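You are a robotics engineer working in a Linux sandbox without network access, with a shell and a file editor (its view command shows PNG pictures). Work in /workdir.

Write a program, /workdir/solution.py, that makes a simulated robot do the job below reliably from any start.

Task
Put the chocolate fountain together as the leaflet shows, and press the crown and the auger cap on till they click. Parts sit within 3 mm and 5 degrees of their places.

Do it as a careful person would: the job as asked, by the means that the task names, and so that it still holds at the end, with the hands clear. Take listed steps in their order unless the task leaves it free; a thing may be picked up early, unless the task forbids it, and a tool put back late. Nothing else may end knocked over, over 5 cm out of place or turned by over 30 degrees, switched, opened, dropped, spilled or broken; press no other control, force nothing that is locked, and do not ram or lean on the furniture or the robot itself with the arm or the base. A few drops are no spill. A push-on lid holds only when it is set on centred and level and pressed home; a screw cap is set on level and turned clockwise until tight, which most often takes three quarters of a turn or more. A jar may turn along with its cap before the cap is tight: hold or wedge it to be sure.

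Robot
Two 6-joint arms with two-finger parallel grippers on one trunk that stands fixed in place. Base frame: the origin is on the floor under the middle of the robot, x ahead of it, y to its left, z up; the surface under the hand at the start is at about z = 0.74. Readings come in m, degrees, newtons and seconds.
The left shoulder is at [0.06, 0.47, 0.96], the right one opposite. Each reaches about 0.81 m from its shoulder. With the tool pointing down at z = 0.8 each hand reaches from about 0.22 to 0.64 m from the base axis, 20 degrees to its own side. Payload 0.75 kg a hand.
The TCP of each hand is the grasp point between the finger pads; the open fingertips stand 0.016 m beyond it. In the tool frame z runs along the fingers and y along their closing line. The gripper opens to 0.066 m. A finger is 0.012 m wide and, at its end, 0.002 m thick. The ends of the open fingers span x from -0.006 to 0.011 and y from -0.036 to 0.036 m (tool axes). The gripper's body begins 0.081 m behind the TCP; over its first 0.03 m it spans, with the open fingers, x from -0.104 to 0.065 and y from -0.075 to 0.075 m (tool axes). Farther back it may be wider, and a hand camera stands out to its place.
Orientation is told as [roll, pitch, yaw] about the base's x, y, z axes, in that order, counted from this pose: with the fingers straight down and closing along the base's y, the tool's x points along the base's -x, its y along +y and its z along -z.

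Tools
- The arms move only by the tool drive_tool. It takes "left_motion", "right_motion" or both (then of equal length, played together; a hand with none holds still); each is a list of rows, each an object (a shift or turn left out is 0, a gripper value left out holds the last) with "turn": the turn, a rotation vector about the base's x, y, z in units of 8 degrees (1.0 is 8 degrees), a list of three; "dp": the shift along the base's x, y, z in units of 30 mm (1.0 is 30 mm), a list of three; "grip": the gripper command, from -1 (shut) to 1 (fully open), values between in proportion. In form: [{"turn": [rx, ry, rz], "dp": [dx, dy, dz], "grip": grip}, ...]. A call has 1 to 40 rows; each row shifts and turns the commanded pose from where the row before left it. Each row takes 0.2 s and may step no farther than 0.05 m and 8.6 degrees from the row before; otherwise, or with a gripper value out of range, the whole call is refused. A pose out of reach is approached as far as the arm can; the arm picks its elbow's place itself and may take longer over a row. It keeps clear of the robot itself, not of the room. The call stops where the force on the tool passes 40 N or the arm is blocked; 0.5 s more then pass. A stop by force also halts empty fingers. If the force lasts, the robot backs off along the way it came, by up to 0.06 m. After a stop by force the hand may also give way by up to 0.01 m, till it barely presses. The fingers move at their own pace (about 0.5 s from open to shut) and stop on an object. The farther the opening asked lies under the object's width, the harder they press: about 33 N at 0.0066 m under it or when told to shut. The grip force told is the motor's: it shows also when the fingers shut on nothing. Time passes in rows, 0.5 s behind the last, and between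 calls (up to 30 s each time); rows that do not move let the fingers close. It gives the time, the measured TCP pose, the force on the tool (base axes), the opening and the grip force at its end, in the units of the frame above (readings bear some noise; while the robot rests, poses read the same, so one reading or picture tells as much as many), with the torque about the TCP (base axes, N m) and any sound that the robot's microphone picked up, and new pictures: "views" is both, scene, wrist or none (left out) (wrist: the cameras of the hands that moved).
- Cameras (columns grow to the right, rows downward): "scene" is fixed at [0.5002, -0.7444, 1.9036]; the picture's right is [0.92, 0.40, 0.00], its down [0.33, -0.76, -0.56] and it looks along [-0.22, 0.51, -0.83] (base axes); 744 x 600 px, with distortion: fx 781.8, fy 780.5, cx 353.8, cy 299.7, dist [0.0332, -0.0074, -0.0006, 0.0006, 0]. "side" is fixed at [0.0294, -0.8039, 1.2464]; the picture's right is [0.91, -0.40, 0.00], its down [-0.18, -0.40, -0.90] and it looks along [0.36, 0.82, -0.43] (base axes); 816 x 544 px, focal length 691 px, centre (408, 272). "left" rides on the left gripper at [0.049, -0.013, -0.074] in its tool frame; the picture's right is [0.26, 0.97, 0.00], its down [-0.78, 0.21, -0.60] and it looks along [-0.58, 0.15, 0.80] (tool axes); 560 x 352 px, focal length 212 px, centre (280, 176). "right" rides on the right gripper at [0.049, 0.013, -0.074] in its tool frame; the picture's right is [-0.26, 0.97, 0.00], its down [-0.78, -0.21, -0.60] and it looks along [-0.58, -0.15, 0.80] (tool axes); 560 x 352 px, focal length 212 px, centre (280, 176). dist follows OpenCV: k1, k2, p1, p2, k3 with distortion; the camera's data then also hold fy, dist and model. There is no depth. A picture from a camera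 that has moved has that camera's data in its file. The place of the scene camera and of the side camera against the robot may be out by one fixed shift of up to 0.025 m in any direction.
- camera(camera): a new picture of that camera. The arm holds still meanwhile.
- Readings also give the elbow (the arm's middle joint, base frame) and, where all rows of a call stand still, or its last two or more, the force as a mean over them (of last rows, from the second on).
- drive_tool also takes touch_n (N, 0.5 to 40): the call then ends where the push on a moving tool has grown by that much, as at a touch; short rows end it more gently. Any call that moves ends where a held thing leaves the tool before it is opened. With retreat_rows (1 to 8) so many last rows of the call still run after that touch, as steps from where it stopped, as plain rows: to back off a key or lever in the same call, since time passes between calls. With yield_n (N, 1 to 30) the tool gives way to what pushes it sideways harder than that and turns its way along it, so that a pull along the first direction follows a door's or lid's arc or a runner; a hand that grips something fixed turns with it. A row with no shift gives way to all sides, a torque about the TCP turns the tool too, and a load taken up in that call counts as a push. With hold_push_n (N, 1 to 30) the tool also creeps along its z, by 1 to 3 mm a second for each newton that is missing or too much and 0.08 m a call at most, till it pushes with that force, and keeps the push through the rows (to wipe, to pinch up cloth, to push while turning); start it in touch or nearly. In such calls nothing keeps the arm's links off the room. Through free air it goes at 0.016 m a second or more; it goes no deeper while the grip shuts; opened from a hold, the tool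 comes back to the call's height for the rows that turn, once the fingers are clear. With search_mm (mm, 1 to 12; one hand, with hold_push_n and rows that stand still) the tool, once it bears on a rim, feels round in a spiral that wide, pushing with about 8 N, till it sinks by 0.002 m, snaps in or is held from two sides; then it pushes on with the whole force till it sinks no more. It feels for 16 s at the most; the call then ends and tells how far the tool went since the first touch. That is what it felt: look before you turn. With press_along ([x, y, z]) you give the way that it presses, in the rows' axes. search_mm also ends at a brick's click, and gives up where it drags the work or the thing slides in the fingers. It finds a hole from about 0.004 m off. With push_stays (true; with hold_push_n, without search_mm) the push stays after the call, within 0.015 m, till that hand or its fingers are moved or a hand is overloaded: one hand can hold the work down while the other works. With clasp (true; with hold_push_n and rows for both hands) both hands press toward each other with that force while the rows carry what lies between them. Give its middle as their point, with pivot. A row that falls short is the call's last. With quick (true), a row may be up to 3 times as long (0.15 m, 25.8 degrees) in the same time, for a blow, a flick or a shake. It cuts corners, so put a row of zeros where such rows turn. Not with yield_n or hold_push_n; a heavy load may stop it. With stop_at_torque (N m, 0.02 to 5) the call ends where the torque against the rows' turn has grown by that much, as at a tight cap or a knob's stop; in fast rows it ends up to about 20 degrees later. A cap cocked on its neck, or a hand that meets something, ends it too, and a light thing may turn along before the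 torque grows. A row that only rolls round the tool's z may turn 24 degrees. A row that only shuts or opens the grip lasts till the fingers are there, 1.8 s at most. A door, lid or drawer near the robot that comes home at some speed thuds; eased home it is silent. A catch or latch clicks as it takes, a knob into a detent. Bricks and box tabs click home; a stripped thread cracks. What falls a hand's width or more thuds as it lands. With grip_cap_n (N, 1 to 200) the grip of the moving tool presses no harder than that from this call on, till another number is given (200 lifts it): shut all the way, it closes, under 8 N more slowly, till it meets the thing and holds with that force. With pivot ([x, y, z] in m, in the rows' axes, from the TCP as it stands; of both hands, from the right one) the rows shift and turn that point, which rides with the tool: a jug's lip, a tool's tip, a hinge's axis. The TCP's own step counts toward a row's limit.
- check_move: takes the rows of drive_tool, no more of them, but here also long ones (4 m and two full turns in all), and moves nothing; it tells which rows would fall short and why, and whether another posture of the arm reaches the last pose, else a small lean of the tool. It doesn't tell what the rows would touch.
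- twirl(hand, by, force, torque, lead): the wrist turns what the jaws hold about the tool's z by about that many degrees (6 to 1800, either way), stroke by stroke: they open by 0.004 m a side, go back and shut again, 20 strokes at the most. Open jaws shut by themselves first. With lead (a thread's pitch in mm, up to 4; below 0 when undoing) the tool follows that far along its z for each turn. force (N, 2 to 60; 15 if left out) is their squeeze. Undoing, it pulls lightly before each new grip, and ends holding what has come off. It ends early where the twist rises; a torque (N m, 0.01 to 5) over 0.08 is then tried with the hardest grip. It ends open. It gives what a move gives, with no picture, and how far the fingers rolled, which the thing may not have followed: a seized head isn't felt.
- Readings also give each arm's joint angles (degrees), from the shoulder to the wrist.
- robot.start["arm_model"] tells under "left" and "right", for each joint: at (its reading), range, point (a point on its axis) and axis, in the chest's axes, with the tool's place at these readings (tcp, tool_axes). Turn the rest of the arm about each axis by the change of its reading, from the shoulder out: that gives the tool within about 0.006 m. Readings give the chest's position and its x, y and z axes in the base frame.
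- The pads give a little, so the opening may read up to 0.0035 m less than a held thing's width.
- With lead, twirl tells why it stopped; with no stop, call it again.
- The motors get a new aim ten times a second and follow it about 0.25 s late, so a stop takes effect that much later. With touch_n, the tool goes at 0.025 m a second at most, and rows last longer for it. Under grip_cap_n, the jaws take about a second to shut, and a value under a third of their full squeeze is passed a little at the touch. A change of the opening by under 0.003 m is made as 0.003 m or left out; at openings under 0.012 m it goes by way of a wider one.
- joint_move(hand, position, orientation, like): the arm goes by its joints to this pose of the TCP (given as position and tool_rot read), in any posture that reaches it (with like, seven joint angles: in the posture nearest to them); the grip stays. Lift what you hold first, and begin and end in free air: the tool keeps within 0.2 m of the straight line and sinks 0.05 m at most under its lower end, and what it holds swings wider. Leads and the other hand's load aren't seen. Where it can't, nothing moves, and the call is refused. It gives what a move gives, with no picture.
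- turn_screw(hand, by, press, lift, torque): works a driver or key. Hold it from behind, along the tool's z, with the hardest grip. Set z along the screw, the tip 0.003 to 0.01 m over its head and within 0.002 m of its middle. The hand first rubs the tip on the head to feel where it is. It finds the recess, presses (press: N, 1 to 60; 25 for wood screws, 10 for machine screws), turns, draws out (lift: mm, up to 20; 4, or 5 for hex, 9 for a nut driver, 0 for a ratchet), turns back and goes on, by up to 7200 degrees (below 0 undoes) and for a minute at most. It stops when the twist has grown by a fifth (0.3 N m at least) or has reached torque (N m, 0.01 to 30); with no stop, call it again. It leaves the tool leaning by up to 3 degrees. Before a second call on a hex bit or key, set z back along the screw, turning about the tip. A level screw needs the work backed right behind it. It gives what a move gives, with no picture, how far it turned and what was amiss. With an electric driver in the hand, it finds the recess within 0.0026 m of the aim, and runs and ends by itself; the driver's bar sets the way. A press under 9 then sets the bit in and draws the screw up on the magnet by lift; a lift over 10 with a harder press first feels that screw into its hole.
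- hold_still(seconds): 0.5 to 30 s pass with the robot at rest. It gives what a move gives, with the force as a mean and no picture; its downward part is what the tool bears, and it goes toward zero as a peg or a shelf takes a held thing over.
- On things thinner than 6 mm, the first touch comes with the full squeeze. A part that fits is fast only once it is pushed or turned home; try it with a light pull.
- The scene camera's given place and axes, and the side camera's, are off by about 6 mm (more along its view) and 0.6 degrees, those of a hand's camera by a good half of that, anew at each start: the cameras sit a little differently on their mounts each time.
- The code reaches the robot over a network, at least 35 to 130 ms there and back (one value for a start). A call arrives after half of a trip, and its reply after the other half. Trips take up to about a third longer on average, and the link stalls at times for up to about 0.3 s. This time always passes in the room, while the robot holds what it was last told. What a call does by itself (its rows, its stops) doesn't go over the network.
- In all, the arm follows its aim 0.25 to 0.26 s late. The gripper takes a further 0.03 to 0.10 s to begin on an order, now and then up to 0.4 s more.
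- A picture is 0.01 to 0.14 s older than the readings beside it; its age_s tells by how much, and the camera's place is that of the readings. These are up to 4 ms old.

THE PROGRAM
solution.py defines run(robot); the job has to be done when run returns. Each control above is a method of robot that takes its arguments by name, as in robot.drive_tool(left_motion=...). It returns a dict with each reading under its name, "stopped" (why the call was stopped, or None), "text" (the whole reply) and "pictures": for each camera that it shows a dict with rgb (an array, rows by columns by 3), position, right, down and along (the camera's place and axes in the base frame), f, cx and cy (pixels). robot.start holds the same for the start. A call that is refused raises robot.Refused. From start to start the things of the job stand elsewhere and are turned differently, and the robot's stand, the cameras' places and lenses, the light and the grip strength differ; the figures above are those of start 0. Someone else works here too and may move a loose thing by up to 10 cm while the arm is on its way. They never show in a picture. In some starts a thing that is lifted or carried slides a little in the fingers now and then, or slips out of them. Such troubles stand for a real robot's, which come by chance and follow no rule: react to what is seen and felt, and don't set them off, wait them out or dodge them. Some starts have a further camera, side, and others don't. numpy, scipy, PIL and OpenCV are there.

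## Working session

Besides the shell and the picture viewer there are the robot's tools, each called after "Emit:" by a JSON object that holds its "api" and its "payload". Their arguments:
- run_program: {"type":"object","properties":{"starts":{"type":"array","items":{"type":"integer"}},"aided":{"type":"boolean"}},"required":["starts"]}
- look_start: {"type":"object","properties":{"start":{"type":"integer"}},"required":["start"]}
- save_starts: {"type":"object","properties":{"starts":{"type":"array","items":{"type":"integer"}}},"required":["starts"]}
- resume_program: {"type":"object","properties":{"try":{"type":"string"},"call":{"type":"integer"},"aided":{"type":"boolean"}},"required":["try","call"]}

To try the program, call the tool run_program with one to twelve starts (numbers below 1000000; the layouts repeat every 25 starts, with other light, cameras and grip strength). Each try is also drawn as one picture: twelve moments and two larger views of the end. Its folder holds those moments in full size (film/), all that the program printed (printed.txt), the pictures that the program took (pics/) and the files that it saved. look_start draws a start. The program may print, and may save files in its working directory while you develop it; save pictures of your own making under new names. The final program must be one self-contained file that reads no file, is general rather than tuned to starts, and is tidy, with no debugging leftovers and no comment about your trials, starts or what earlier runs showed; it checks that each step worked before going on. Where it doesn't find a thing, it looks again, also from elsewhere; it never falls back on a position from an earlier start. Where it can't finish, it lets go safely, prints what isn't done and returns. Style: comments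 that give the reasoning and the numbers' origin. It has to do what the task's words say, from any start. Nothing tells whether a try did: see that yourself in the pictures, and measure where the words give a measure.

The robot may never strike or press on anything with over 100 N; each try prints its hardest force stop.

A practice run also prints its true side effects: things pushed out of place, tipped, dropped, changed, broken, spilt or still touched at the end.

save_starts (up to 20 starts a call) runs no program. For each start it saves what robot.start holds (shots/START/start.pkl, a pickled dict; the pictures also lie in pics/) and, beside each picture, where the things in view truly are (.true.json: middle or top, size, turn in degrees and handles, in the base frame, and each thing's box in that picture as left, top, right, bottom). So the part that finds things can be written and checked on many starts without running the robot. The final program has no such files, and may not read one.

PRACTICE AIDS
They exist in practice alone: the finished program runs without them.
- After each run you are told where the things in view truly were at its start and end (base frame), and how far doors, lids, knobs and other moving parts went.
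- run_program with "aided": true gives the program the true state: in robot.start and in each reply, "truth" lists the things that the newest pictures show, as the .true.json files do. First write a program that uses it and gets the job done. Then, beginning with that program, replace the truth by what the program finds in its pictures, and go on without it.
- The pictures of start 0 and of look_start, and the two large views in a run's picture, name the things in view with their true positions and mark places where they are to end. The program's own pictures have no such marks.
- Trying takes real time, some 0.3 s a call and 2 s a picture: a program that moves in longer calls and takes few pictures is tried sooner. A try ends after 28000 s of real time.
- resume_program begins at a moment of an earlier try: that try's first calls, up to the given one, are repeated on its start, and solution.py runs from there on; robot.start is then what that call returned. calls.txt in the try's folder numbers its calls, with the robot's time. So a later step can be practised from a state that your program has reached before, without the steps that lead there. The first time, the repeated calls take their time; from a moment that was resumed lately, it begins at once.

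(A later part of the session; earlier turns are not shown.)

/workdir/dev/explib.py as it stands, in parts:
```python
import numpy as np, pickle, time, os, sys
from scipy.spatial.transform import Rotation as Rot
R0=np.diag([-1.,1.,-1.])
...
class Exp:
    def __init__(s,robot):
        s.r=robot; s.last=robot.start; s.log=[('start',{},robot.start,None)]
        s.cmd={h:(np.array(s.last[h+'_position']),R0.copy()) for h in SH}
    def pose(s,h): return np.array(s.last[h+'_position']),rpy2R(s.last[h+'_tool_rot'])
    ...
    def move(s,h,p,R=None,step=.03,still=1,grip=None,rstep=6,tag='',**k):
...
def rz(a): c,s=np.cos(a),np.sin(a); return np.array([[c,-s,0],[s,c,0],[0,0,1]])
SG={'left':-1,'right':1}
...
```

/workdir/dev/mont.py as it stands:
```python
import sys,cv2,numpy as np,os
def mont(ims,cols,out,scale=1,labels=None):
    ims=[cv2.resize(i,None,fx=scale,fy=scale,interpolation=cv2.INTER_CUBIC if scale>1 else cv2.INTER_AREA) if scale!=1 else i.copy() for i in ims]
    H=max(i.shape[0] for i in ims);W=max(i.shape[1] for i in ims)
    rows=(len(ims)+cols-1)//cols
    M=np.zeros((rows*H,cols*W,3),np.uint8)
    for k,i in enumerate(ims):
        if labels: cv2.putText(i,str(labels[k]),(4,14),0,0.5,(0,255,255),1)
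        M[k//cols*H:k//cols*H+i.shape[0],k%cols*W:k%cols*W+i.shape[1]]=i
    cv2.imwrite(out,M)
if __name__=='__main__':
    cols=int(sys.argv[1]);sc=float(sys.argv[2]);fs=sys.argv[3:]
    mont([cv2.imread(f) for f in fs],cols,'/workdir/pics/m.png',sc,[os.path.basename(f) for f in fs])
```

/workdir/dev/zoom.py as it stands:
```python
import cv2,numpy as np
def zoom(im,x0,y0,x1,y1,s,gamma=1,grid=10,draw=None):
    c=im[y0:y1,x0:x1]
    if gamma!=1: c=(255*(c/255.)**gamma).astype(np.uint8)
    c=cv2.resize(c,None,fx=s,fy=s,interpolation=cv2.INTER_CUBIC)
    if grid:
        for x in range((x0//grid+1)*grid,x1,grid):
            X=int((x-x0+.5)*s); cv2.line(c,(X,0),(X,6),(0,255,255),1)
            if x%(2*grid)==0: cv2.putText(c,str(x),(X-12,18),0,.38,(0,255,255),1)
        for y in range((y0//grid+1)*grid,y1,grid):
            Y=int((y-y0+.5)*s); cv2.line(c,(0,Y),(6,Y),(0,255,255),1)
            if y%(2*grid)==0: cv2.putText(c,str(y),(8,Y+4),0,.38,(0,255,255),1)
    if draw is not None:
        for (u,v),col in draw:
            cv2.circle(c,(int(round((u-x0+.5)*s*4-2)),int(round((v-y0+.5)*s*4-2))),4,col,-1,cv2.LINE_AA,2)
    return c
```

View /workdir/pics/m.png

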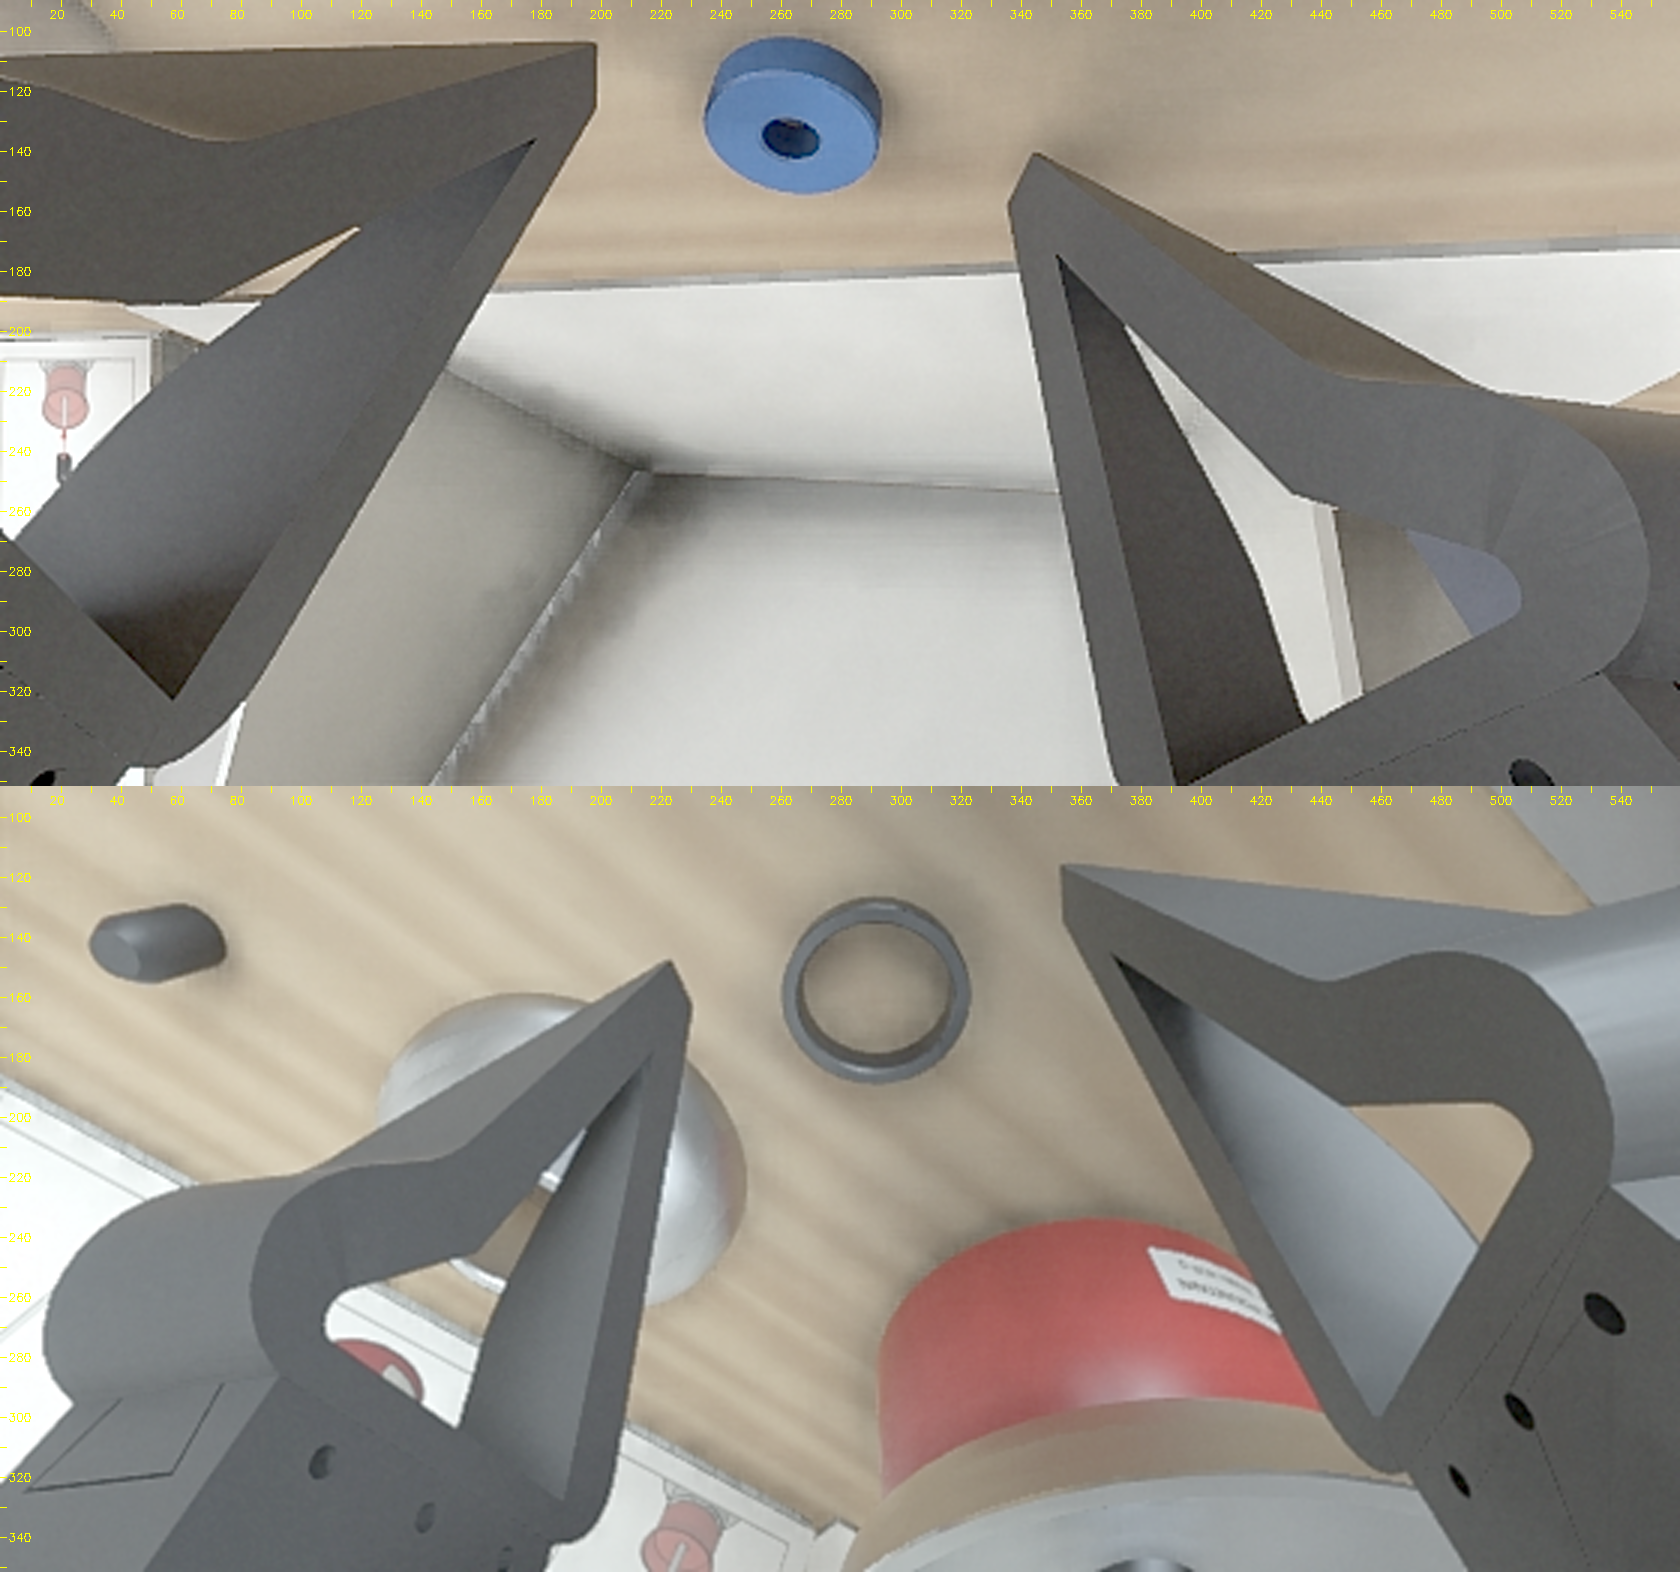

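```bash
mkdir -p /workdir/src && cd /workdir && cat > src/a_head.py <<'E'
import cv2
import numpy as np
from scipy.spatial.transform import Rotation

MM = 1e-3
DEG = np.pi / 180
UP = np.array([0.0, 0.0, 1.0])


def unit(v):
    return v / np.linalg.norm(v, axis=-1, keepdims=True)


def rot(vector):
    """Rotation matrix of a rotation vector."""
    return cv2.Rodrigues(np.asarray(vector, float))[0]


def rotvec(matrix):
    return Rotation.from_matrix(matrix).as_rotvec()


def rot_x(a):
    return rot([a, 0, 0])


def rot_y(a):
    return rot([0, a, 0])


def rot_z(a):
    return rot([0, 0, a])


E
cat > src/b_fit.py <<'E'
# ---------------------------------------------------------------------------
# Fitting shapes to pictures
# ---------------------------------------------------------------------------

class Frame:
    """A pose relative to a parent frame (or the world) that a fit may move.

    `spread` says how far: six standard deviations (shift, then turn, in the
    parent's axes) or their covariance.  Without it the frame stays as it is.
    """

    def __init__(self, R=None, t=(0, 0, 0), parent=None, spread=None, shape=None):
        self.R = np.eye(3) if R is None else np.array(R, float)
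        self.t = np.array(t, float)
        self.parent, self.shape = parent, shape
        self.expect(spread)

    def expect(self, spread):
        """Take the present pose as the expected one."""
        self.R0, self.t0, self.cov = self.R.copy(), self.t.copy(), None
        self.weight = None
        if spread is not None:
            spread = np.asarray(spread, float)
            self.cov = np.diag(spread ** 2) if spread.ndim == 1 else spread
            self.weight = np.linalg.inv(self.cov + 1e-14 * np.eye(6))

    def offset(self):
        return np.r_[self.t - self.t0, rotvec(self.R @ self.R0.T)]

    def world(self):
        if self.parent is None:
            return self.R, self.t
        R, t = self.parent.world()
        return R @ self.R, R @ self.t + t

    def chain(self):
        return [self] + (self.parent.chain() if self.parent else [])


class Turned:
    """A solid of revolution about z.

    The profile lists (radius, height) in mm, up the outside and down the
    inside.  A third entry of 0 marks a corner that shows no line of its own.
    """

    def __init__(self, profile):
        self.rz = np.array([p[:2] for p in profile], float) * MM
        self.sharp = np.array([len(p) < 3 for p in profile])
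        self.prepare()

    def prepare(self):
        self.side = np.diff(self.rz, axis=0)
        self.normal = unit(np.c_[self.side[:, 1], -self.side[:, 0]])
        self.radius, self.height = self.rz.max(axis=0)

    def edges(self, eye, step):
        """Points and tangents of the rims and outlines that face the eye, and their place on the profile."""
        rho, bearing = np.hypot(eye[0], eye[1]), np.arctan2(eye[1], eye[0])
        r, z = self.rz.T
        last = len(self.side) - 1
        count = np.where(r > 0, np.clip(2 * np.pi * r / step, 12, 140), 0).astype(int)
        corner = np.repeat(np.arange(len(r)), count)
        phi = np.concatenate([np.arange(n) * 2 * np.pi / max(n, 1) for n in count])
        to_eye = np.c_[rho * np.cos(phi) - r[corner], eye[2] - z[corner]]
        before = (self.normal[np.clip(corner - 1, 0, last)] * to_eye).sum(1) > 0
        after = (self.normal[np.clip(corner, 0, last)] * to_eye).sum(1) > 0
        keep = (before != after) | (self.sharp[corner] & before)
        rims = keep.sum()
        where, phi = [corner[keep].astype(float)], [phi[keep]]
        for i, (n_r, n_z) in enumerate(self.normal):
            if n_r > 0.05:
                grazing = (r[i] - n_z / n_r * (eye[2] - z[i])) / max(rho, 1e-6)
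                if abs(grazing) < 1:
                    n = int(np.clip(np.linalg.norm(self.side[i]) / step, 1, 40))
                    where.append(np.tile(i + (np.arange(n) + 0.5) / n, 2))
                    phi.append(np.repeat([np.arccos(grazing), -np.arccos(grazing)], n))
        where, phi = np.concatenate(where), np.concatenate(phi) + bearing
        index = np.arange(len(r))
        c, s, radius = np.cos(phi), np.sin(phi), np.interp(where, index, r)
        points = np.c_[radius * c, radius * s, np.interp(where, index, z)]
        side = self.side[np.minimum(where.astype(int), last)]
        tangents = unit(np.c_[side[:, 0] * c, side[:, 0] * s, side[:, 1]])
        tangents[:rims] = np.c_[-s, c, 0 * c][:rims]
        return points, tangents, where

    def hides(self, eye, points, margin=1.5 * MM):
        """Whether the way from the eye to each point meets the surface."""
        ray = points - eye
        end = (1 - margin / np.linalg.norm(ray, axis=1))[:, None]
        n_r, n_z = self.normal.T
        k0 = (self.normal * self.rz[:-1]).sum(1) - n_z * eye[2]
        k1 = -n_z * ray[:, 2:]
        flat_a, flat_b = (ray[:, :2] ** 2).sum(1)[:, None], (ray[:, :2] @ eye[:2])[:, None]
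        flat_c = eye[:2] @ eye[:2]
        a = n_r ** 2 * flat_a - k1 ** 2
        b = n_r ** 2 * flat_b - k0 * k1
        disc = b * b - a * (n_r ** 2 * flat_c - k0 ** 2)
        disc = np.where(abs(n_r) < 1e-9, 0, disc)
        root = np.sqrt(np.maximum(disc, 0))
        a = np.where(abs(a) < 1e-18, 1e-18, a)
        hit = np.zeros(len(points), bool)
        for s in ((-b - root) / a, (-b + root) / a):
            d_r = np.sqrt(np.maximum(flat_c + s * (2 * flat_b + s * flat_a), 0)) - self.rz[:-1, 0]
            d_z = eye[2] + s * ray[:, 2:] - self.rz[:-1, 1]
            along = (d_r * self.side[:, 0] + d_z * self.side[:, 1]) / (self.side ** 2).sum(1)
            on_cone = abs(d_r * n_r + d_z * n_z) < 1e-5
            hit |= ((disc >= 0) & (s > 0) & (s < end) & (along >= 0) & (along <= 1) & on_cone).any(1)
        return hit


class Block:
    """A convex solid that hides what lies behind it, with some straight edges to fit."""

    def __init__(self, corners, lines=()):
        self.corners = np.array(corners, float) * MM
        self.planes = ConvexHull(self.corners).equations
        self.lines = np.array(lines, float).reshape(-1, 2, 3) * MM

    def edges(self, eye, step):
        points, tangents, where = [np.zeros((0, 3))], [np.zeros((0, 3))], [np.zeros(0)]
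        for i, (a, b) in enumerate(self.lines):
            share = np.linspace(0.12, 0.88, int(np.clip(np.linalg.norm(b - a) / step, 8, 30)))
            points.append(a + share[:, None] * (b - a))
            tangents.append(np.tile(unit(b - a), (len(share), 1)))
            where.append(i + share)
        return np.vstack(points), np.vstack(tangents), np.concatenate(where)

    def hides(self, eye, points, margin=0.5 * MM):
        """Whether the way from the eye to each point passes within the margin of the solid."""
        outside = self.planes[:, :3] @ eye + self.planes[:, 3] - margin
        rate = (points - eye) @ self.planes[:, :3].T
        cross = -outside / np.where(abs(rate) < 1e-12, 1e-12, rate)
        enter = np.where(rate < 0, cross, 0).max(1)
        leave = np.where(rate >= 0, cross, 1).min(1)
        return np.maximum(enter, 0) < np.minimum(leave, 1)


class View:
    """A picture and the frame of its camera (x right, y down, z along the view)."""

    def __init__(self, picture, frame=None):
        self.rgb = np.asarray(picture["rgb"], np.float32) / 255
        self.focal = np.array([picture["f"], picture.get("fy", picture["f"])], float)
        self.centre = np.array([picture["cx"], picture["cy"]], float) - 0.5   # pixel centres are whole numbers
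        self.dist = picture.get("dist")
        axes = np.array([picture[k] for k in ("right", "down", "along")], float).T
        self.frame = frame or Frame(Rotation.from_matrix(axes).as_matrix(), picture["position"])
        self.size = np.array(self.rgb.shape[1::-1])

    def project(self, points):
        """Pixels of world points; what is behind the camera lands far outside."""
        R, t = self.frame.world()
        local = (points - t) @ R
        xy = local[..., :2] / np.maximum(local[..., 2:], 1e-3)
        if self.dist is not None:
            square = np.minimum((xy ** 2).sum(-1, keepdims=True), 1)
            xy = xy * (1 + square * (self.dist[0] + square * self.dist[1]))
        return np.where(local[..., 2:] > 0.01, xy * self.focal + self.centre, -1e4)

    def inside(self, pixels, border=2):
        return ((pixels >= border) & (pixels <= self.size - 1 - border)).all(-1)

    def sample(self, pixels, image=None):
        """Colours (or the values of another image of this size) at an array of pixels."""
        image = self.rgb if image is None else image
        flat = np.asarray(pixels, np.float32).reshape(-1, 2)
        grid = np.resize(flat, (len(flat) // 1024 + 1, 1024, 2))
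        values = cv2.remap(image, grid, None, cv2.INTER_LINEAR, borderMode=cv2.BORDER_REPLICATE)
        return values.reshape((-1,) + image.shape[2:])[:len(flat)].reshape(pixels.shape[:-1] + image.shape[2:])

    def outline(self, body, others, spacing=3.0):
        """The edge points of a body that this view shows: world points, pixels, pixel normals, places."""
        R, t = body.world()
        eye = self.frame.world()[1]
        step = spacing * np.linalg.norm(eye - t) / self.focal[0]
        points, tangents, where = body.shape.edges(R.T @ (eye - t), step)
        points, tangents = points @ R.T + t, tangents @ R.T
        keep = np.flatnonzero(self.inside(self.project(points), 3))
        for other in others:
            if len(keep) and not (other is body and isinstance(body.shape, Block)):
                R, t = other.world()
                keep = keep[~other.shape.hides(R.T @ (eye - t), (points[keep] - t) @ R)]
        points, pixels = points[keep], self.project(points[keep])
        along = unit(self.project(points + 1e-5 * tangents[keep]) - pixels + 1e-12)
        return points, pixels, np.c_[along[:, 1], -along[:, 0]], where[keep]

    def contrast(self, pixels, normals, reach):
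        """How fast the colour changes across each edge, every half pixel from -reach to reach."""
        offsets = np.arange(-2 * reach - 5, 2 * reach + 6) / 2
        lines = pixels[:, None] + offsets[:, None] * normals[:, None]
        sideways = 1.2 * np.c_[-normals[:, 1], normals[:, 0]][:, None]
        colour = sum(self.sample(lines + k * sideways) for k in (-1, 0, 1)) / 3
        slope = (3 * (colour[:, 4:-2] - colour[:, 2:-4]) + 2.5 * (colour[:, 5:-1] - colour[:, 1:-5])
                 + (colour[:, 6:] - colour[:, :-6])) / 11
        # Relative to the brightness, so that edges in the shade count as much as those in the light.
        level = 0.25 + colour.mean(axis=(1, 2))[:, None]
        return offsets[3:-3], np.sqrt((slope ** 2).mean(2)) / level

    def nearest_edges(self, pixels, normals, reach):
        """For each point the offset of the likeliest picture edge, and how clear it is (0 to 1)."""
        offsets, contrast = self.contrast(pixels, normals, int(np.ceil(reach)))
        before, middle, after = contrast[:, :-2], contrast[:, 1:-1], contrast[:, 2:]
        peak = (middle >= before) & (middle > after)
        merit = peak * np.sqrt(middle) * np.exp(-(offsets[1:-1] / reach) ** 2)
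        best = np.arange(len(pixels)), merit.argmax(1)
        a, b, c = before[best], middle[best], after[best]
        offset = offsets[1:-1][best[1]] + 0.25 * (a - c) / np.minimum(a - 2 * b + c, -1e-9) * peak[best]
        # Grain and wood figure stay under 0.012; from 0.04 on an edge is beyond doubt.
        return offset, peak[best] * np.clip((b - 0.012) / 0.028, 0, 1)


class Fit:
    """Moves the free frames until the bodies' edges lie on the edges in the views.

    `reaches` are the search widths in pixels, from coarse to fine; `blocks`
    are further bodies that only hide things.
    """

    PIXEL_NOISE = 1.0   # neighbouring points share their errors, so more than one point's own scatter

    def __init__(self, views, bodies, blocks=(), reaches=(6, 4, 3, 2, 1.5, 1.5)):
        self.views, self.bodies, self.blocks = views, list(bodies), list(blocks)
        self.free = []
        for frame in [f for end in self.bodies + [v.frame for v in views] for f in end.chain()]:
            if frame.weight is not None and frame not in self.free:
                self.free.append(frame)
        for reach in reaches:
            self.match(reach)
            self.solve(reach)

    def match(self, reach):
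        self.matches = []
        for view in self.views:
            for body in self.bodies:
                points, pixels, normals, where = view.outline(body, self.bodies + self.blocks)
                if len(points):
                    offset, clear = view.nearest_edges(pixels, normals, reach)
                    self.matches.append(dict(view=view, body=body, points=points, pixels=pixels, normals=normals,
                                             where=where, offset=offset, clear=clear))

    def jacobian(self, match):
        """Pixels that each edge point moves along its normal per unit of each free pose value."""
        view, points = match["view"], match["points"]
        R, t = view.frame.world()
        local, n = (points - t) @ R, match["normals"] * view.focal
        slope = np.c_[n, -(n * local[:, :2]).sum(1) / local[:, 2]] / local[:, 2:] @ R.T
        match["slope"] = slope
        J = np.zeros((len(points), 6 * len(self.free)))
        for i, frame in enumerate(self.free):
            sign = (frame in match["body"].chain()) - (frame in view.frame.chain())
            if sign:
                axes = frame.parent.world()[0] if frame.parent else np.eye(3)
                J[:, 6 * i:6 * i + 6] = sign * np.c_[slope @ axes, np.cross(points - frame.world()[1], slope) @ axes]
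        return J

    def solve(self, reach):
        prior = block_diag(*[f.weight for f in self.free])
        pull = -prior @ np.concatenate([f.offset() for f in self.free])
        J = np.vstack([np.zeros((0, len(pull)))] + [self.jacobian(m) for m in self.matches])
        offset = np.concatenate([[]] + [m["offset"] for m in self.matches])
        clear = np.concatenate([[]] + [m["clear"] for m in self.matches])
        step = np.zeros(len(pull))
        for width in (0.7, 0.45, 0.3, 0.3):
            weight = clear / (1 + ((offset - J @ step) / (width * reach)) ** 2) ** 2 / self.PIXEL_NOISE ** 2
            normal = prior + J.T @ (weight[:, None] * J)
            step = np.linalg.solve(normal, pull + J.T @ (weight * offset))
        self.cov = np.linalg.inv(normal)
        rest = offset - J @ step
        for m in self.matches:
            m["rest"], rest = rest[:len(m["offset"])], rest[len(m["offset"]):]
        for i, frame in enumerate(self.free):
            frame.t = frame.t + step[6 * i:6 * i + 3]
            frame.R = rot(step[6 * i + 3:6 * i + 6]) @ frame.R

    def spread(self, frame):
        i = 6 * self.free.index(frame)
        return self.cov[i:i + 6, i:i + 6]

    def support(self, body=None, view=None):
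        """How many edge points found their edge, and their share of those in view."""
        chosen = [m for m in self.matches if body in (None, m["body"]) and view in (None, m["view"])]
        found = sum((m["clear"] * np.exp(-(m["rest"] / 0.8) ** 2)).sum() for m in chosen)
        return found, found / max(1, sum(len(m["rest"]) for m in chosen))


E
sed -i 's/^from scipy.spatial.transform import Rotation/from scipy.linalg import block_diag\nfrom scipy.spatial import ConvexHull\nfrom scipy.spatial.transform import Rotation/' src/a_head.py
cat > dev/vis.py <<'E'
import sys,glob,pickle,json,os
sys.path.insert(0,'/workdir/dev')
for f in sorted(glob.glob('/workdir/src/[a-y]_*.py')): exec(compile(open(f).read(),f,'exec'))
import explib as X
from zoom import zoom
from mont import mont
np.set_printoptions(suppress=True,linewidth=200)
def shot(s): return pickle.load(open(f'/workdir/shots/{s}/start.pkl','rb'))
def truth(s):
    th={}
    for p in glob.glob(f'/workdir/shots/{s}/pics/*.true.json'):
        for t in json.load(open(p))['things']: th[(t['name'],tuple(t['centre']))]=t
    return list(th.values())
def bgr(v): return (v.rgb[:,:,::-1]*255).astype(np.uint8)
def overlay(fit,view,s=3,box=None,gamma=.8,bodies=None,pad=12):
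    d=[];P=[]
    for m in fit.matches:
        if m['view'] is view and (bodies is None or m['body'] in bodies):
            ok=m['clear']*np.exp(-(m.get('rest',m['offset'])/.8)**2)
            px=m['pixels']
            d+=[(p,(0,255,0) if o>.5 else (0,255,255) if o>.15 else (0,0,255)) for p,o in zip(px,ok)]; P.append(px)
    if box is None:
        if not P: return np.zeros((10,10,3),np.uint8)
        P=np.vstack(P); box=np.r_[np.maximum(P.min(0)-pad,0),np.minimum(P.max(0)+pad,view.size)].astype(int)
    if s>20: s=min(8,s/max(box[2]-box[0],box[3]-box[1]))
    return zoom(bgr(view),*box,s,gamma,0,d)
def nominal_mount(h):
    s=X.SG[h]; t=np.array([.0485,s*.013,-.0743]); z=unit(np.array([-.577,-s*.153,.802])); x=np.array([-s*.256,.967,0]); x=unit(x-z*(x@z))
    return np.c_[x,np.cross(z,x),z],t
E
cat > dev/fing0.py <<'E'
from vis import *
# rough corners by intersecting rays with the finger planes
for h,pts in (('left',{-1:[(198,104),(198,125),(80,322)],1:[(344,141),(336,158),(371,351)]}),('right',{-1:[(223,148),(230,162),(203,328)],1:[(354,116),(354,134),(450,300)]})):
    R,t=nominal_mount(h)
    for sg,ps in pts.items():
        for u,v in ps:
            d=R@[(u-279.5)/211.5,(v-175.5)/211.5,1]; s=(sg*.033-t[1])/d[1]
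            print(h,sg,np.round((t+s*d)*1e3,1))
# outer edge: intersect the two planes
for h,ls in (('left',[((198,104),(0,108)),((344,141),(490,217))]),('right',[((223,148),(100,218)),((354,116),(520,133))])):
    R,t=nominal_mount(h); N=[];c=[]
    for sg,(a,b) in zip((-1,1),ls):
        n=np.cross(R@[(a[0]-279.5)/211.5,(a[1]-175.5)/211.5,1],R@[(b[0]-279.5)/211.5,(b[1]-175.5)/211.5,1])
        N.append(n*[1,sg,1]); c.append(n@t)
    for z in (.016,-.02,-.04): print(h,z,np.round(np.linalg.solve(np.vstack(N+[[0,0,1]]),c+[z])*1e3,1))
E
cd dev; python3 fing0.py
```

```text
left -1 [ 19.9 -33.   -4.8]
left -1 [ 12.  -33.   -3.9]
left -1 [  4.5 -33.  -61.7]
left 1 [ 7.1 33.  25.6]
left 1 [-3.4 33.  25. ]
left 1 [-20.3  33.  -55.3]
right -1 [ -0.3 -33.   30.9]
right -1 [-10.3 -33.   31.3]
right -1 [-25.3 -33.  -48. ]
right 1 [11.9 33.   4.8]
right 1 [ 3.3 33.   6.4]
right 1 [ -0.6  33.  -56.5]
left 0.016 [-1.1 82.2 16. ]
left -0.02 [  7.3  94.4 -20. ]
left -0.04 [ 12.  101.2 -40. ]
right 0.016 [-3.4 62.4 16. ]
right -0.02 [  6.4  71.5 -20. ]
right -0.04 [ 11.8  76.6 -40. ]
```

```bash
cd /workdir/dev; cat >> vis.py <<'E'
def schur(fit,shape_jac,P,width=.7):
    """normal equations of extra parameters with the fit's poses eliminated"""
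    fit.match(1.5)
    J=np.vstack([fit.jacobian(m) for m in fit.matches]); S=np.vstack([shape_jac(m) for m in fit.matches])
    o=np.concatenate([m['offset'] for m in fit.matches]); w=np.concatenate([m['clear'] for m in fit.matches])/(1+(o/width)**2)**2
    prior=block_diag(*[f.weight for f in fit.free]); pull=-prior@np.concatenate([f.offset() for f in fit.free])
    A=prior+J.T@(w[:,None]*J); B=J.T@(w[:,None]*S); Ai=np.linalg.inv(A)
    for m in fit.matches: m['rest']=m['offset']
    return S.T@(w[:,None]*S)-B.T@Ai@B, S.T@(w*o)-B.T@Ai@(pull+J.T@(w*o))
E
cat > fing1.py <<'E'
from vis import *
from scipy.optimize import least_squares
# hand-picked corners to start from
L=pickle.load(open('../runs/005_start2/log.pkl','rb'))
ims=[]
for h in ('right','left'):
  for n,k,r,_ in L[4:18]:
    if h in r.get('pictures',{}):
        print(h,r[h+'_grip_width']); ims.append(zoom(r['pictures'][h]['rgb'][:,:,::-1].copy(),170,90,380,200,3,.5))
mont(ims,3,'../pics/m.png')
E
python3 fing1.py
```

```text
right 0.066
right 0.0501
right 0.033
right 0.0159
right 0.0
left 0.066
left 0.0501
left 0.033
left 0.0171
left 0.0
```

View /workdir/pics/m.png

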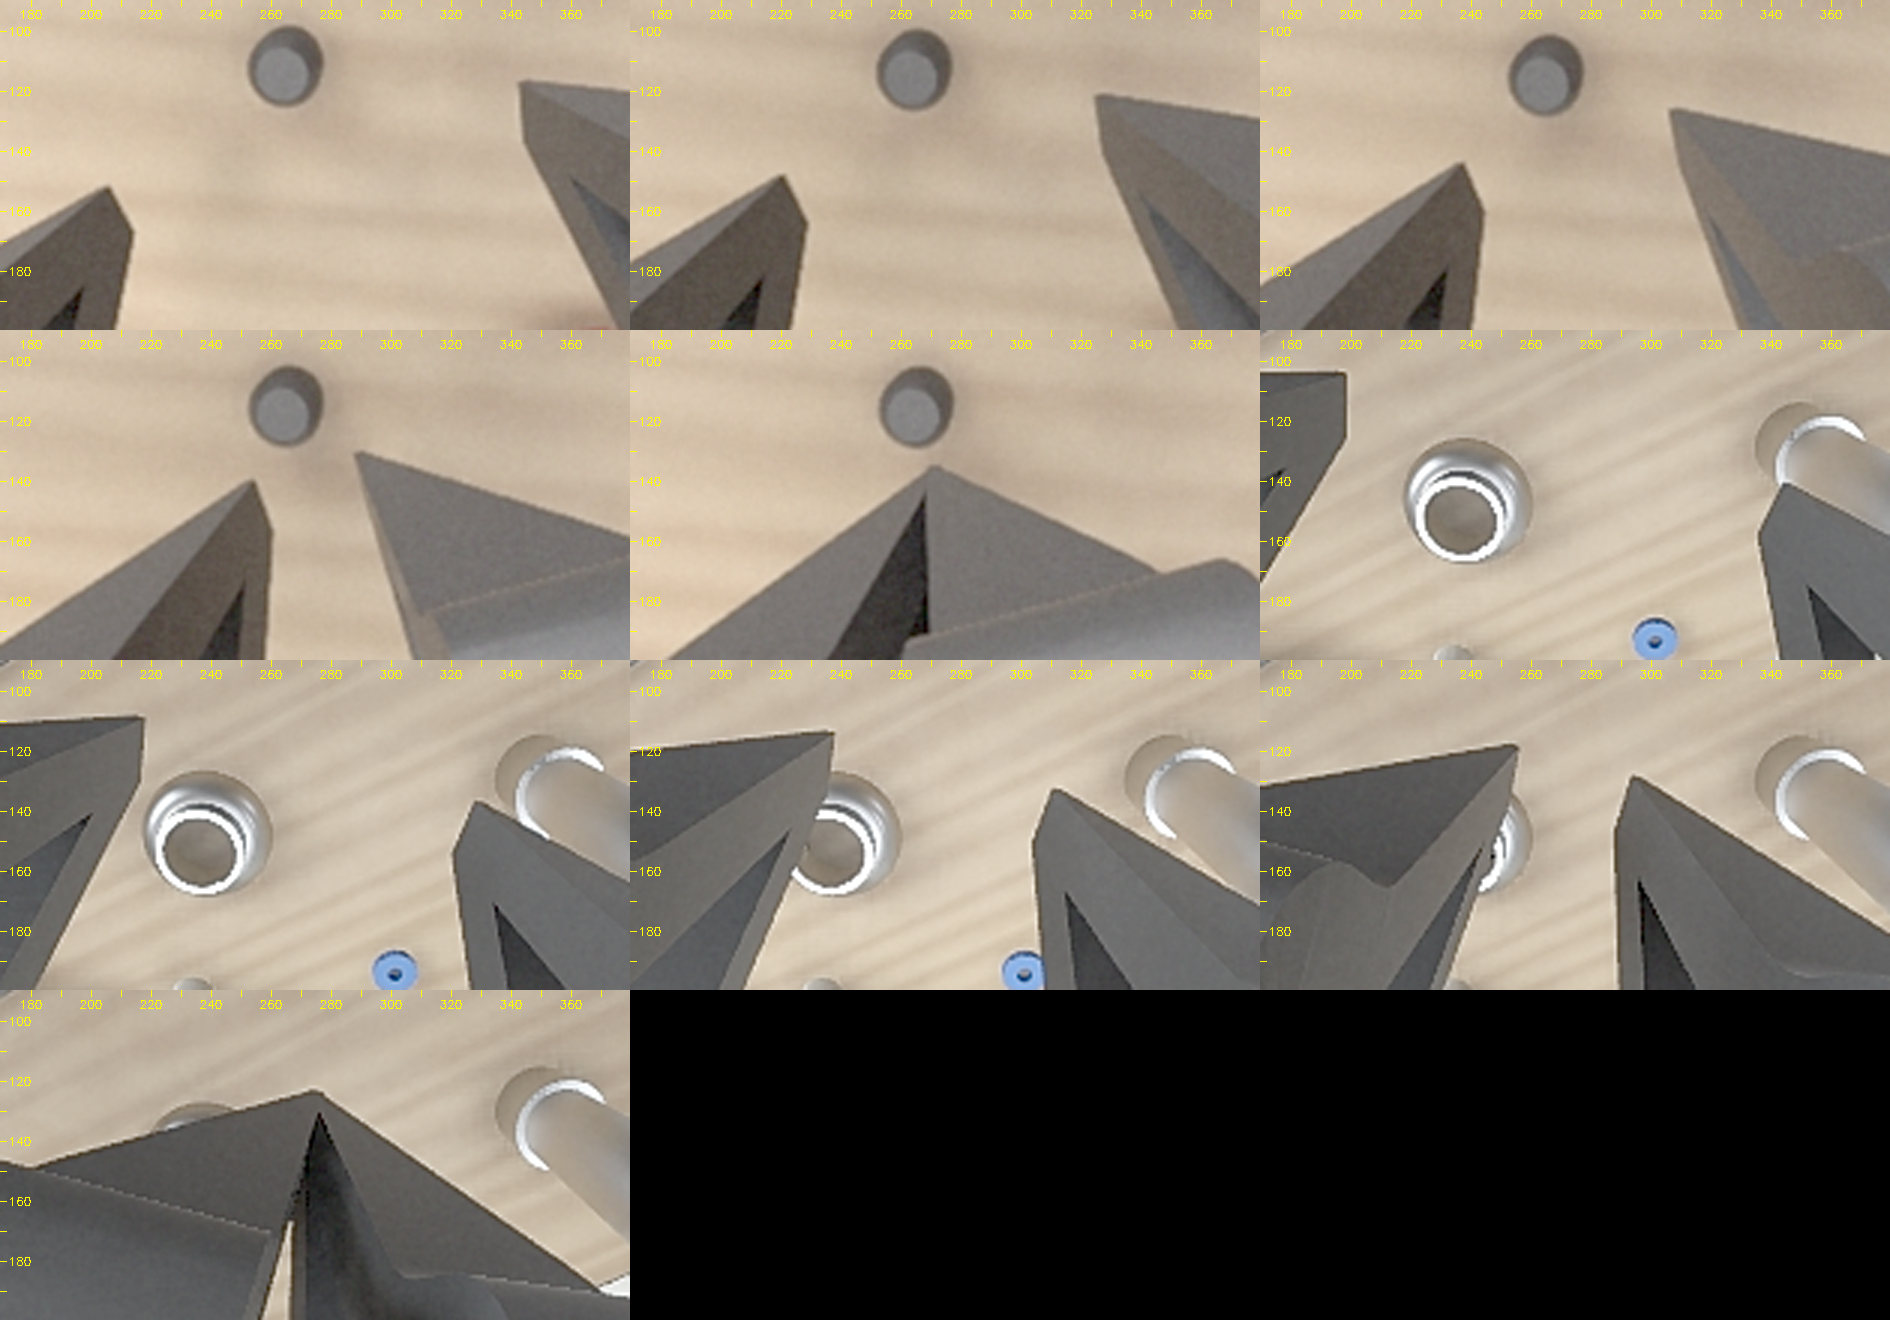

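```bash
cd /workdir/dev; cat > fing2.py <<'E'
from vis import *
from scipy.optimize import least_squares
# (hand,width,sign): A, B, point on far edge, point on outer edge
obs={('right',66,-1):[(205.5,151.5),(214,166),(209,199),(170,171.5)],('right',66,1):[(343,117),(344.5,137),(375,199),(379,120)],
('right',33,-1):[(237.5,143.5),(244.5,159),(241.5,199),(170,184)],('right',33,1):[(306,126),(309,145),(329,199),(379,141)],
('left',66,-1):[(198.5,104),(198.5,124),(170,173),(170,104)],('left',66,1):[(344,140.5),(336,158),(343,199),(379,159)],
('left',33,-1):[(237.5,113.5),(235,133),(206,199),(170,119)],('left',33,1):[(311,132.5),(304,150),(307,199),(379,171)]}
def proj(h,m,P):
    R,t=nominal_mount(h); R=rot(m[3:])@R; l=(P*1e-3-t-m[:3])@R; return l[:2]/l[2]*211.5+[279.5,175.5]
def res(x):
    A,B=x[:3],x[3:6];C=np.r_[x[6:8],-50];D=np.r_[x[8:10],-30];r=[]
    for (h,w,s),o in obs.items():
        m=x[10:16] if h=='left' else x[16:22]
        p=[proj(h,m,(P+[0,w/2,0])*[1,s,1]) for P in (A,B,C,D)]
        cr=lambda a,b:a[0]*b[1]-a[1]*b[0]
        r+=[*(p[0]-o[0]),*(p[1]-o[1]),cr(unit(p[2]-p[1]),o[2]-p[1]),cr(unit(p[3]-p[0]),o[3]-p[0])]
    sg=np.tile([.0035]*3+[.006]*3,2)
    return np.r_[r,x[10:]/sg,(A[2]-16)*3]
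s=least_squares(res,np.r_[8,0,16,-3,0,16,-12,2,20,30,np.zeros(12)],x_scale='jac')
print(np.round(s.x[:10],1),np.round(s.x[10:].reshape(4,3)*[[1e3],[57.3],[1e3],[57.3]],1),np.round(s.fun,1))
E
python3 fing2.py
```

```text
[  9.5   0.3  16.    0.6  -0.2  14.9 -28.8   7.8  18.5  23.4] [[-2.5  5.3  1.1]
 [ 0.1  0.  -0.1]
 [ 2.5  2.1 -0.3]
 [-0.  -0.   0.1]] [ 0.5 -0.4  0.2  0.6 -0.3 -0.5 -0.   0.3 -0.3 -0.6  0.2 -0.7 -0.1 -0.1  0.   0.6 -0.6  0.   0.3  0.4  0.1 -0.5  0.4  0.2 -0.1 -0.3 -0.6  0.4 -0.  -0.2  0.3  0.2  0.  -0.6 -0.7  0.2  0.1  0.1  0.4
  0.4  0.7  0.  -0.  -0.2 -0.1 -0.3  0.2 -0.2 -0.7  1.5  0.3  0.2  0.1 -0.4  0.7  0.6 -0.1 -0.1 -0.1  0.3 -0. ]
```

```bash
cd /workdir; python3 - <<'E'
s=open('src/b_fit.py').read()
s=s.replace('''class Fit:
''','''def best_shift(views, body, others, shifts, blur=1.2):
    """The one of these world shifts that lays the body's edges best on the views' edges, and how well."""
    total, count = np.zeros(len(shifts)), 0
    for view in views:
        points, _, normals, _ = view.outline(body, [body] + list(others), spacing=4.0)
        if len(points):
            pixels = view.project(points + shifts[:, None])
            xx, xy, yy = np.moveaxis(view.sample(pixels, view.gradients(blur)), -1, 0)
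            n_x, n_y = normals.T
            across = np.sqrt(np.maximum(xx * n_x ** 2 + 2 * xy * n_x * n_y + yy * n_y ** 2, 0))
            along = np.sqrt(np.maximum(xx + yy - across ** 2, 0))
            clear = np.maximum(across - 1.5 * along, 0)   # an edge that runs another way doesn't count
            total += (view.inside(pixels) * clear / (clear + 0.04 / blur)).sum(1)
            count += len(points)
    best = total.argmax()
    return shifts[best], total[best] / max(count, 1)


def lattice(*axes):
    """All combinations of steps along some axes, each given as (direction, half width, step)."""
    shifts = np.zeros((1, 3))
    for direction, half, step in axes:
        n = int(round(half / step))
        shifts = (shifts[:, None] + np.outer(np.arange(-n, n + 1) * step, direction)).reshape(-1, 3)
    return shifts


class Fit:
''')
s=s.replace('''        self.size = np.array(self.rgb.shape[1::-1])
''','''        self.size = np.array(self.rgb.shape[1::-1])
        self.cache = {}
''')
s=s.replace('''    def outline(self''','''    def gradients(self, blur):
        """Products of the colour gradients (xx, xy, yy), relative to the brightness."""
        if blur not in self.cache:
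            smooth = cv2.GaussianBlur(self.rgb, (0, 0), blur)
            level = 0.25 + smooth.mean(2, keepdims=True)
            x, y = (cv2.Sobel(smooth, -1, i, 1 - i, scale=1 / 8) / level for i in (1, 0))
            self.cache[blur] = np.dstack([(x * x).mean(2), (x * y).mean(2), (y * y).mean(2)])
        return self.cache[blur]

    def outline(self''')
open('src/b_fit.py','w').write(s)
E
cat > dev/fing3.py <<'E'
from vis import *
import time
# lines: tip, far edge, outer edge
Lx=np.array([[[9.5,.3,16],[.6,-.2,14.9]],[[.6,-.2,14.9],[-28.8,7.8,-50]],[[9.5,.3,16],[18.5,23.4,-30]]],float)
def fingers(tool,w,Lx):
    return [Frame(t=[0,s*w/2,0],parent=tool,shape=Block(Lx.reshape(-1,3)*[1,s,1],Lx*[1,s,1])) for s in (-1,1)]
groups=[]
for s in range(40):
    st=shot(s)
    for h in ('left','right'): groups.append((h,s,[(st['pictures'][h],st[h+'_grip_width'])]))
    del st
L=pickle.load(open('../runs/005_start2/log.pkl','rb'))
for h in ('right','left'):
    groups.append((h,'m',[(r['pictures'][h],r[h+'_grip_width']) for n,k,r,_ in L[4:18] if h in r.get('pictures',{})][:3]))
del L
class F1(Fit):
    def match(s,reach):
        s.matches=[]
        for view in s.views:
            for body in view.bodies:
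                points,pixels,normals,where=view.outline(body,[])
                offset,clear=view.nearest_edges(pixels,normals,reach)
                s.matches.append(dict(view=view,body=body,points=points,pixels=pixels,normals=normals,where=where,offset=offset,clear=clear))
mounts={}
for it in range(4):
    A=np.zeros((18,18));b=np.zeros(18);sup=[];ims=[]
    for h,s,ps in groups:
        tool=Frame(); m=Frame(*nominal_mount(h),parent=tool,spread=[.0035]*3+[.006]*3)
        views=[View(p,m) for p,w in ps]
        for v,(p,w) in zip(views,ps): v.bodies=fingers(tool,w,Lx)
        if (h,s) in mounts: m.R,m.t=mounts[h,s]
        else:
            both=Frame(parent=tool,shape=Block(Lx.reshape(-1,3),np.vstack([(Lx+[0,33,0])*[1,k,1] for k in (-1,1)])))
            sh,sc=best_shift(views[:1],both,[],lattice(([1,0,0],.011,.001),([0,1,0],.011,.001),([0,0,1],.009,.003)),2.0); m.t=m.t-sh
        f=F1(views,sum([v.bodies for v in views],[]),reaches=(6,4,3,2,2) if it<2 else (2,1.5))
        mounts[h,s]=m.R,m.t
        def sj(mm):
            S=np.zeros((len(mm['where']),3,2,3)); i=mm['where'].astype(int); u=mm['where']-i; g=mm['slope']*[1,np.sign(mm['body'].t[1]),1]*1e-3
            S[np.arange(len(i)),i,0]=g*(1-u)[:,None]; S[np.arange(len(i)),i,1]=g*u[:,None]; return S.reshape(-1,18)
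        a,c=schur(f,sj,18); sup.append(f.support()[1])
        if sup[-1]>.4: A+=a;b+=c
        if it==3 and s in(0,1,5): ims.append(overlay(f,views[0],1.6,[60,80,520,340]))
    d=np.linalg.solve(A+np.eye(18)*.3,b); Lx=Lx+d.reshape(3,2,3)
    print(np.round(Lx,2).tolist(),np.round(np.percentile(sup,[0,5,25,50,100]),2))
for h in ('left','right'):
    R,t=nominal_mount(h); O=np.array([np.r_[(v[1]-t)*1e3,rotvec(v[0]@R.T)/DEG] for k,v in mounts.items() if k[0]==h and k[1]!='m'])
    print(h,O.mean(0).round(2),O.std(0).round(2),np.abs(O).max(0).round(1))
    for s in (2,'m'): v=mounts[h,s]; print(np.r_[(v[1]-t)*1e3,rotvec(v[0]@R.T)/DEG].round(2))
mont(ims,2,'../pics/m.png')
E
cd dev; time python3 fing3.py
```

```text
[[[9.63, -0.16, 15.15], [0.63, -0.35, 14.77]], [[0.66, -0.68, 14.81], [-29.85, 8.07, -49.49]], [[8.42, 1.74, 16.51], [17.84, 22.73, -30.47]]] [0.62 0.67 0.69 0.72 0.87]
[[[9.64, -0.22, 15.06], [0.62, -0.35, 14.83]], [[0.54, -0.73, 14.86], [-29.52, 8.01, -49.66]], [[8.2, 2.06, 16.61], [17.72, 22.65, -30.53]]] [0.72 0.74 0.79 0.81 0.92]
[[[9.63, -0.19, 15.18], [0.62, -0.31, 14.98]], [[0.27, -0.65, 15.0], [-28.71, 7.74, -50.07]], [[8.15, 2.12, 16.63], [17.7, 22.61, -30.55]]] [0.72 0.76 0.8  0.82 0.9 ]
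[[[9.63, -0.14, 15.31], [0.61, -0.26, 15.12]], [[-0.17, -0.48, 15.22], [-27.44, 7.3, -50.69]], [[8.12, 2.18, 16.64], [17.72, 22.55, -30.57]]] [0.74 0.77 0.82 0.84 0.9 ]
left [-0.33  0.05  0.38  0.    0.04 -0.  ] [2.96 2.33 3.5  0.13 0.13 0.19] [7.4 6.1 8.1 0.3 0.4 0.3]
[-3.24  5.55  1.21  0.04 -0.06  0.19]
[-3.32  4.83  1.32 -0.31 -0.02  0.02]
right [ 0.22 -0.01 -0.26  0.01  0.01  0.05] [2.35 1.95 3.75 0.13 0.11 0.19] [5.2 4.7 7.6 0.3 0.3 0.4]
[ 1.24  2.04 -0.25 -0.12  0.03  0.13]
[0.91 2.96 0.12 0.3  0.15 0.42]
real	0m7.787s
user	0m7.317s
sys	0m0.783s
```

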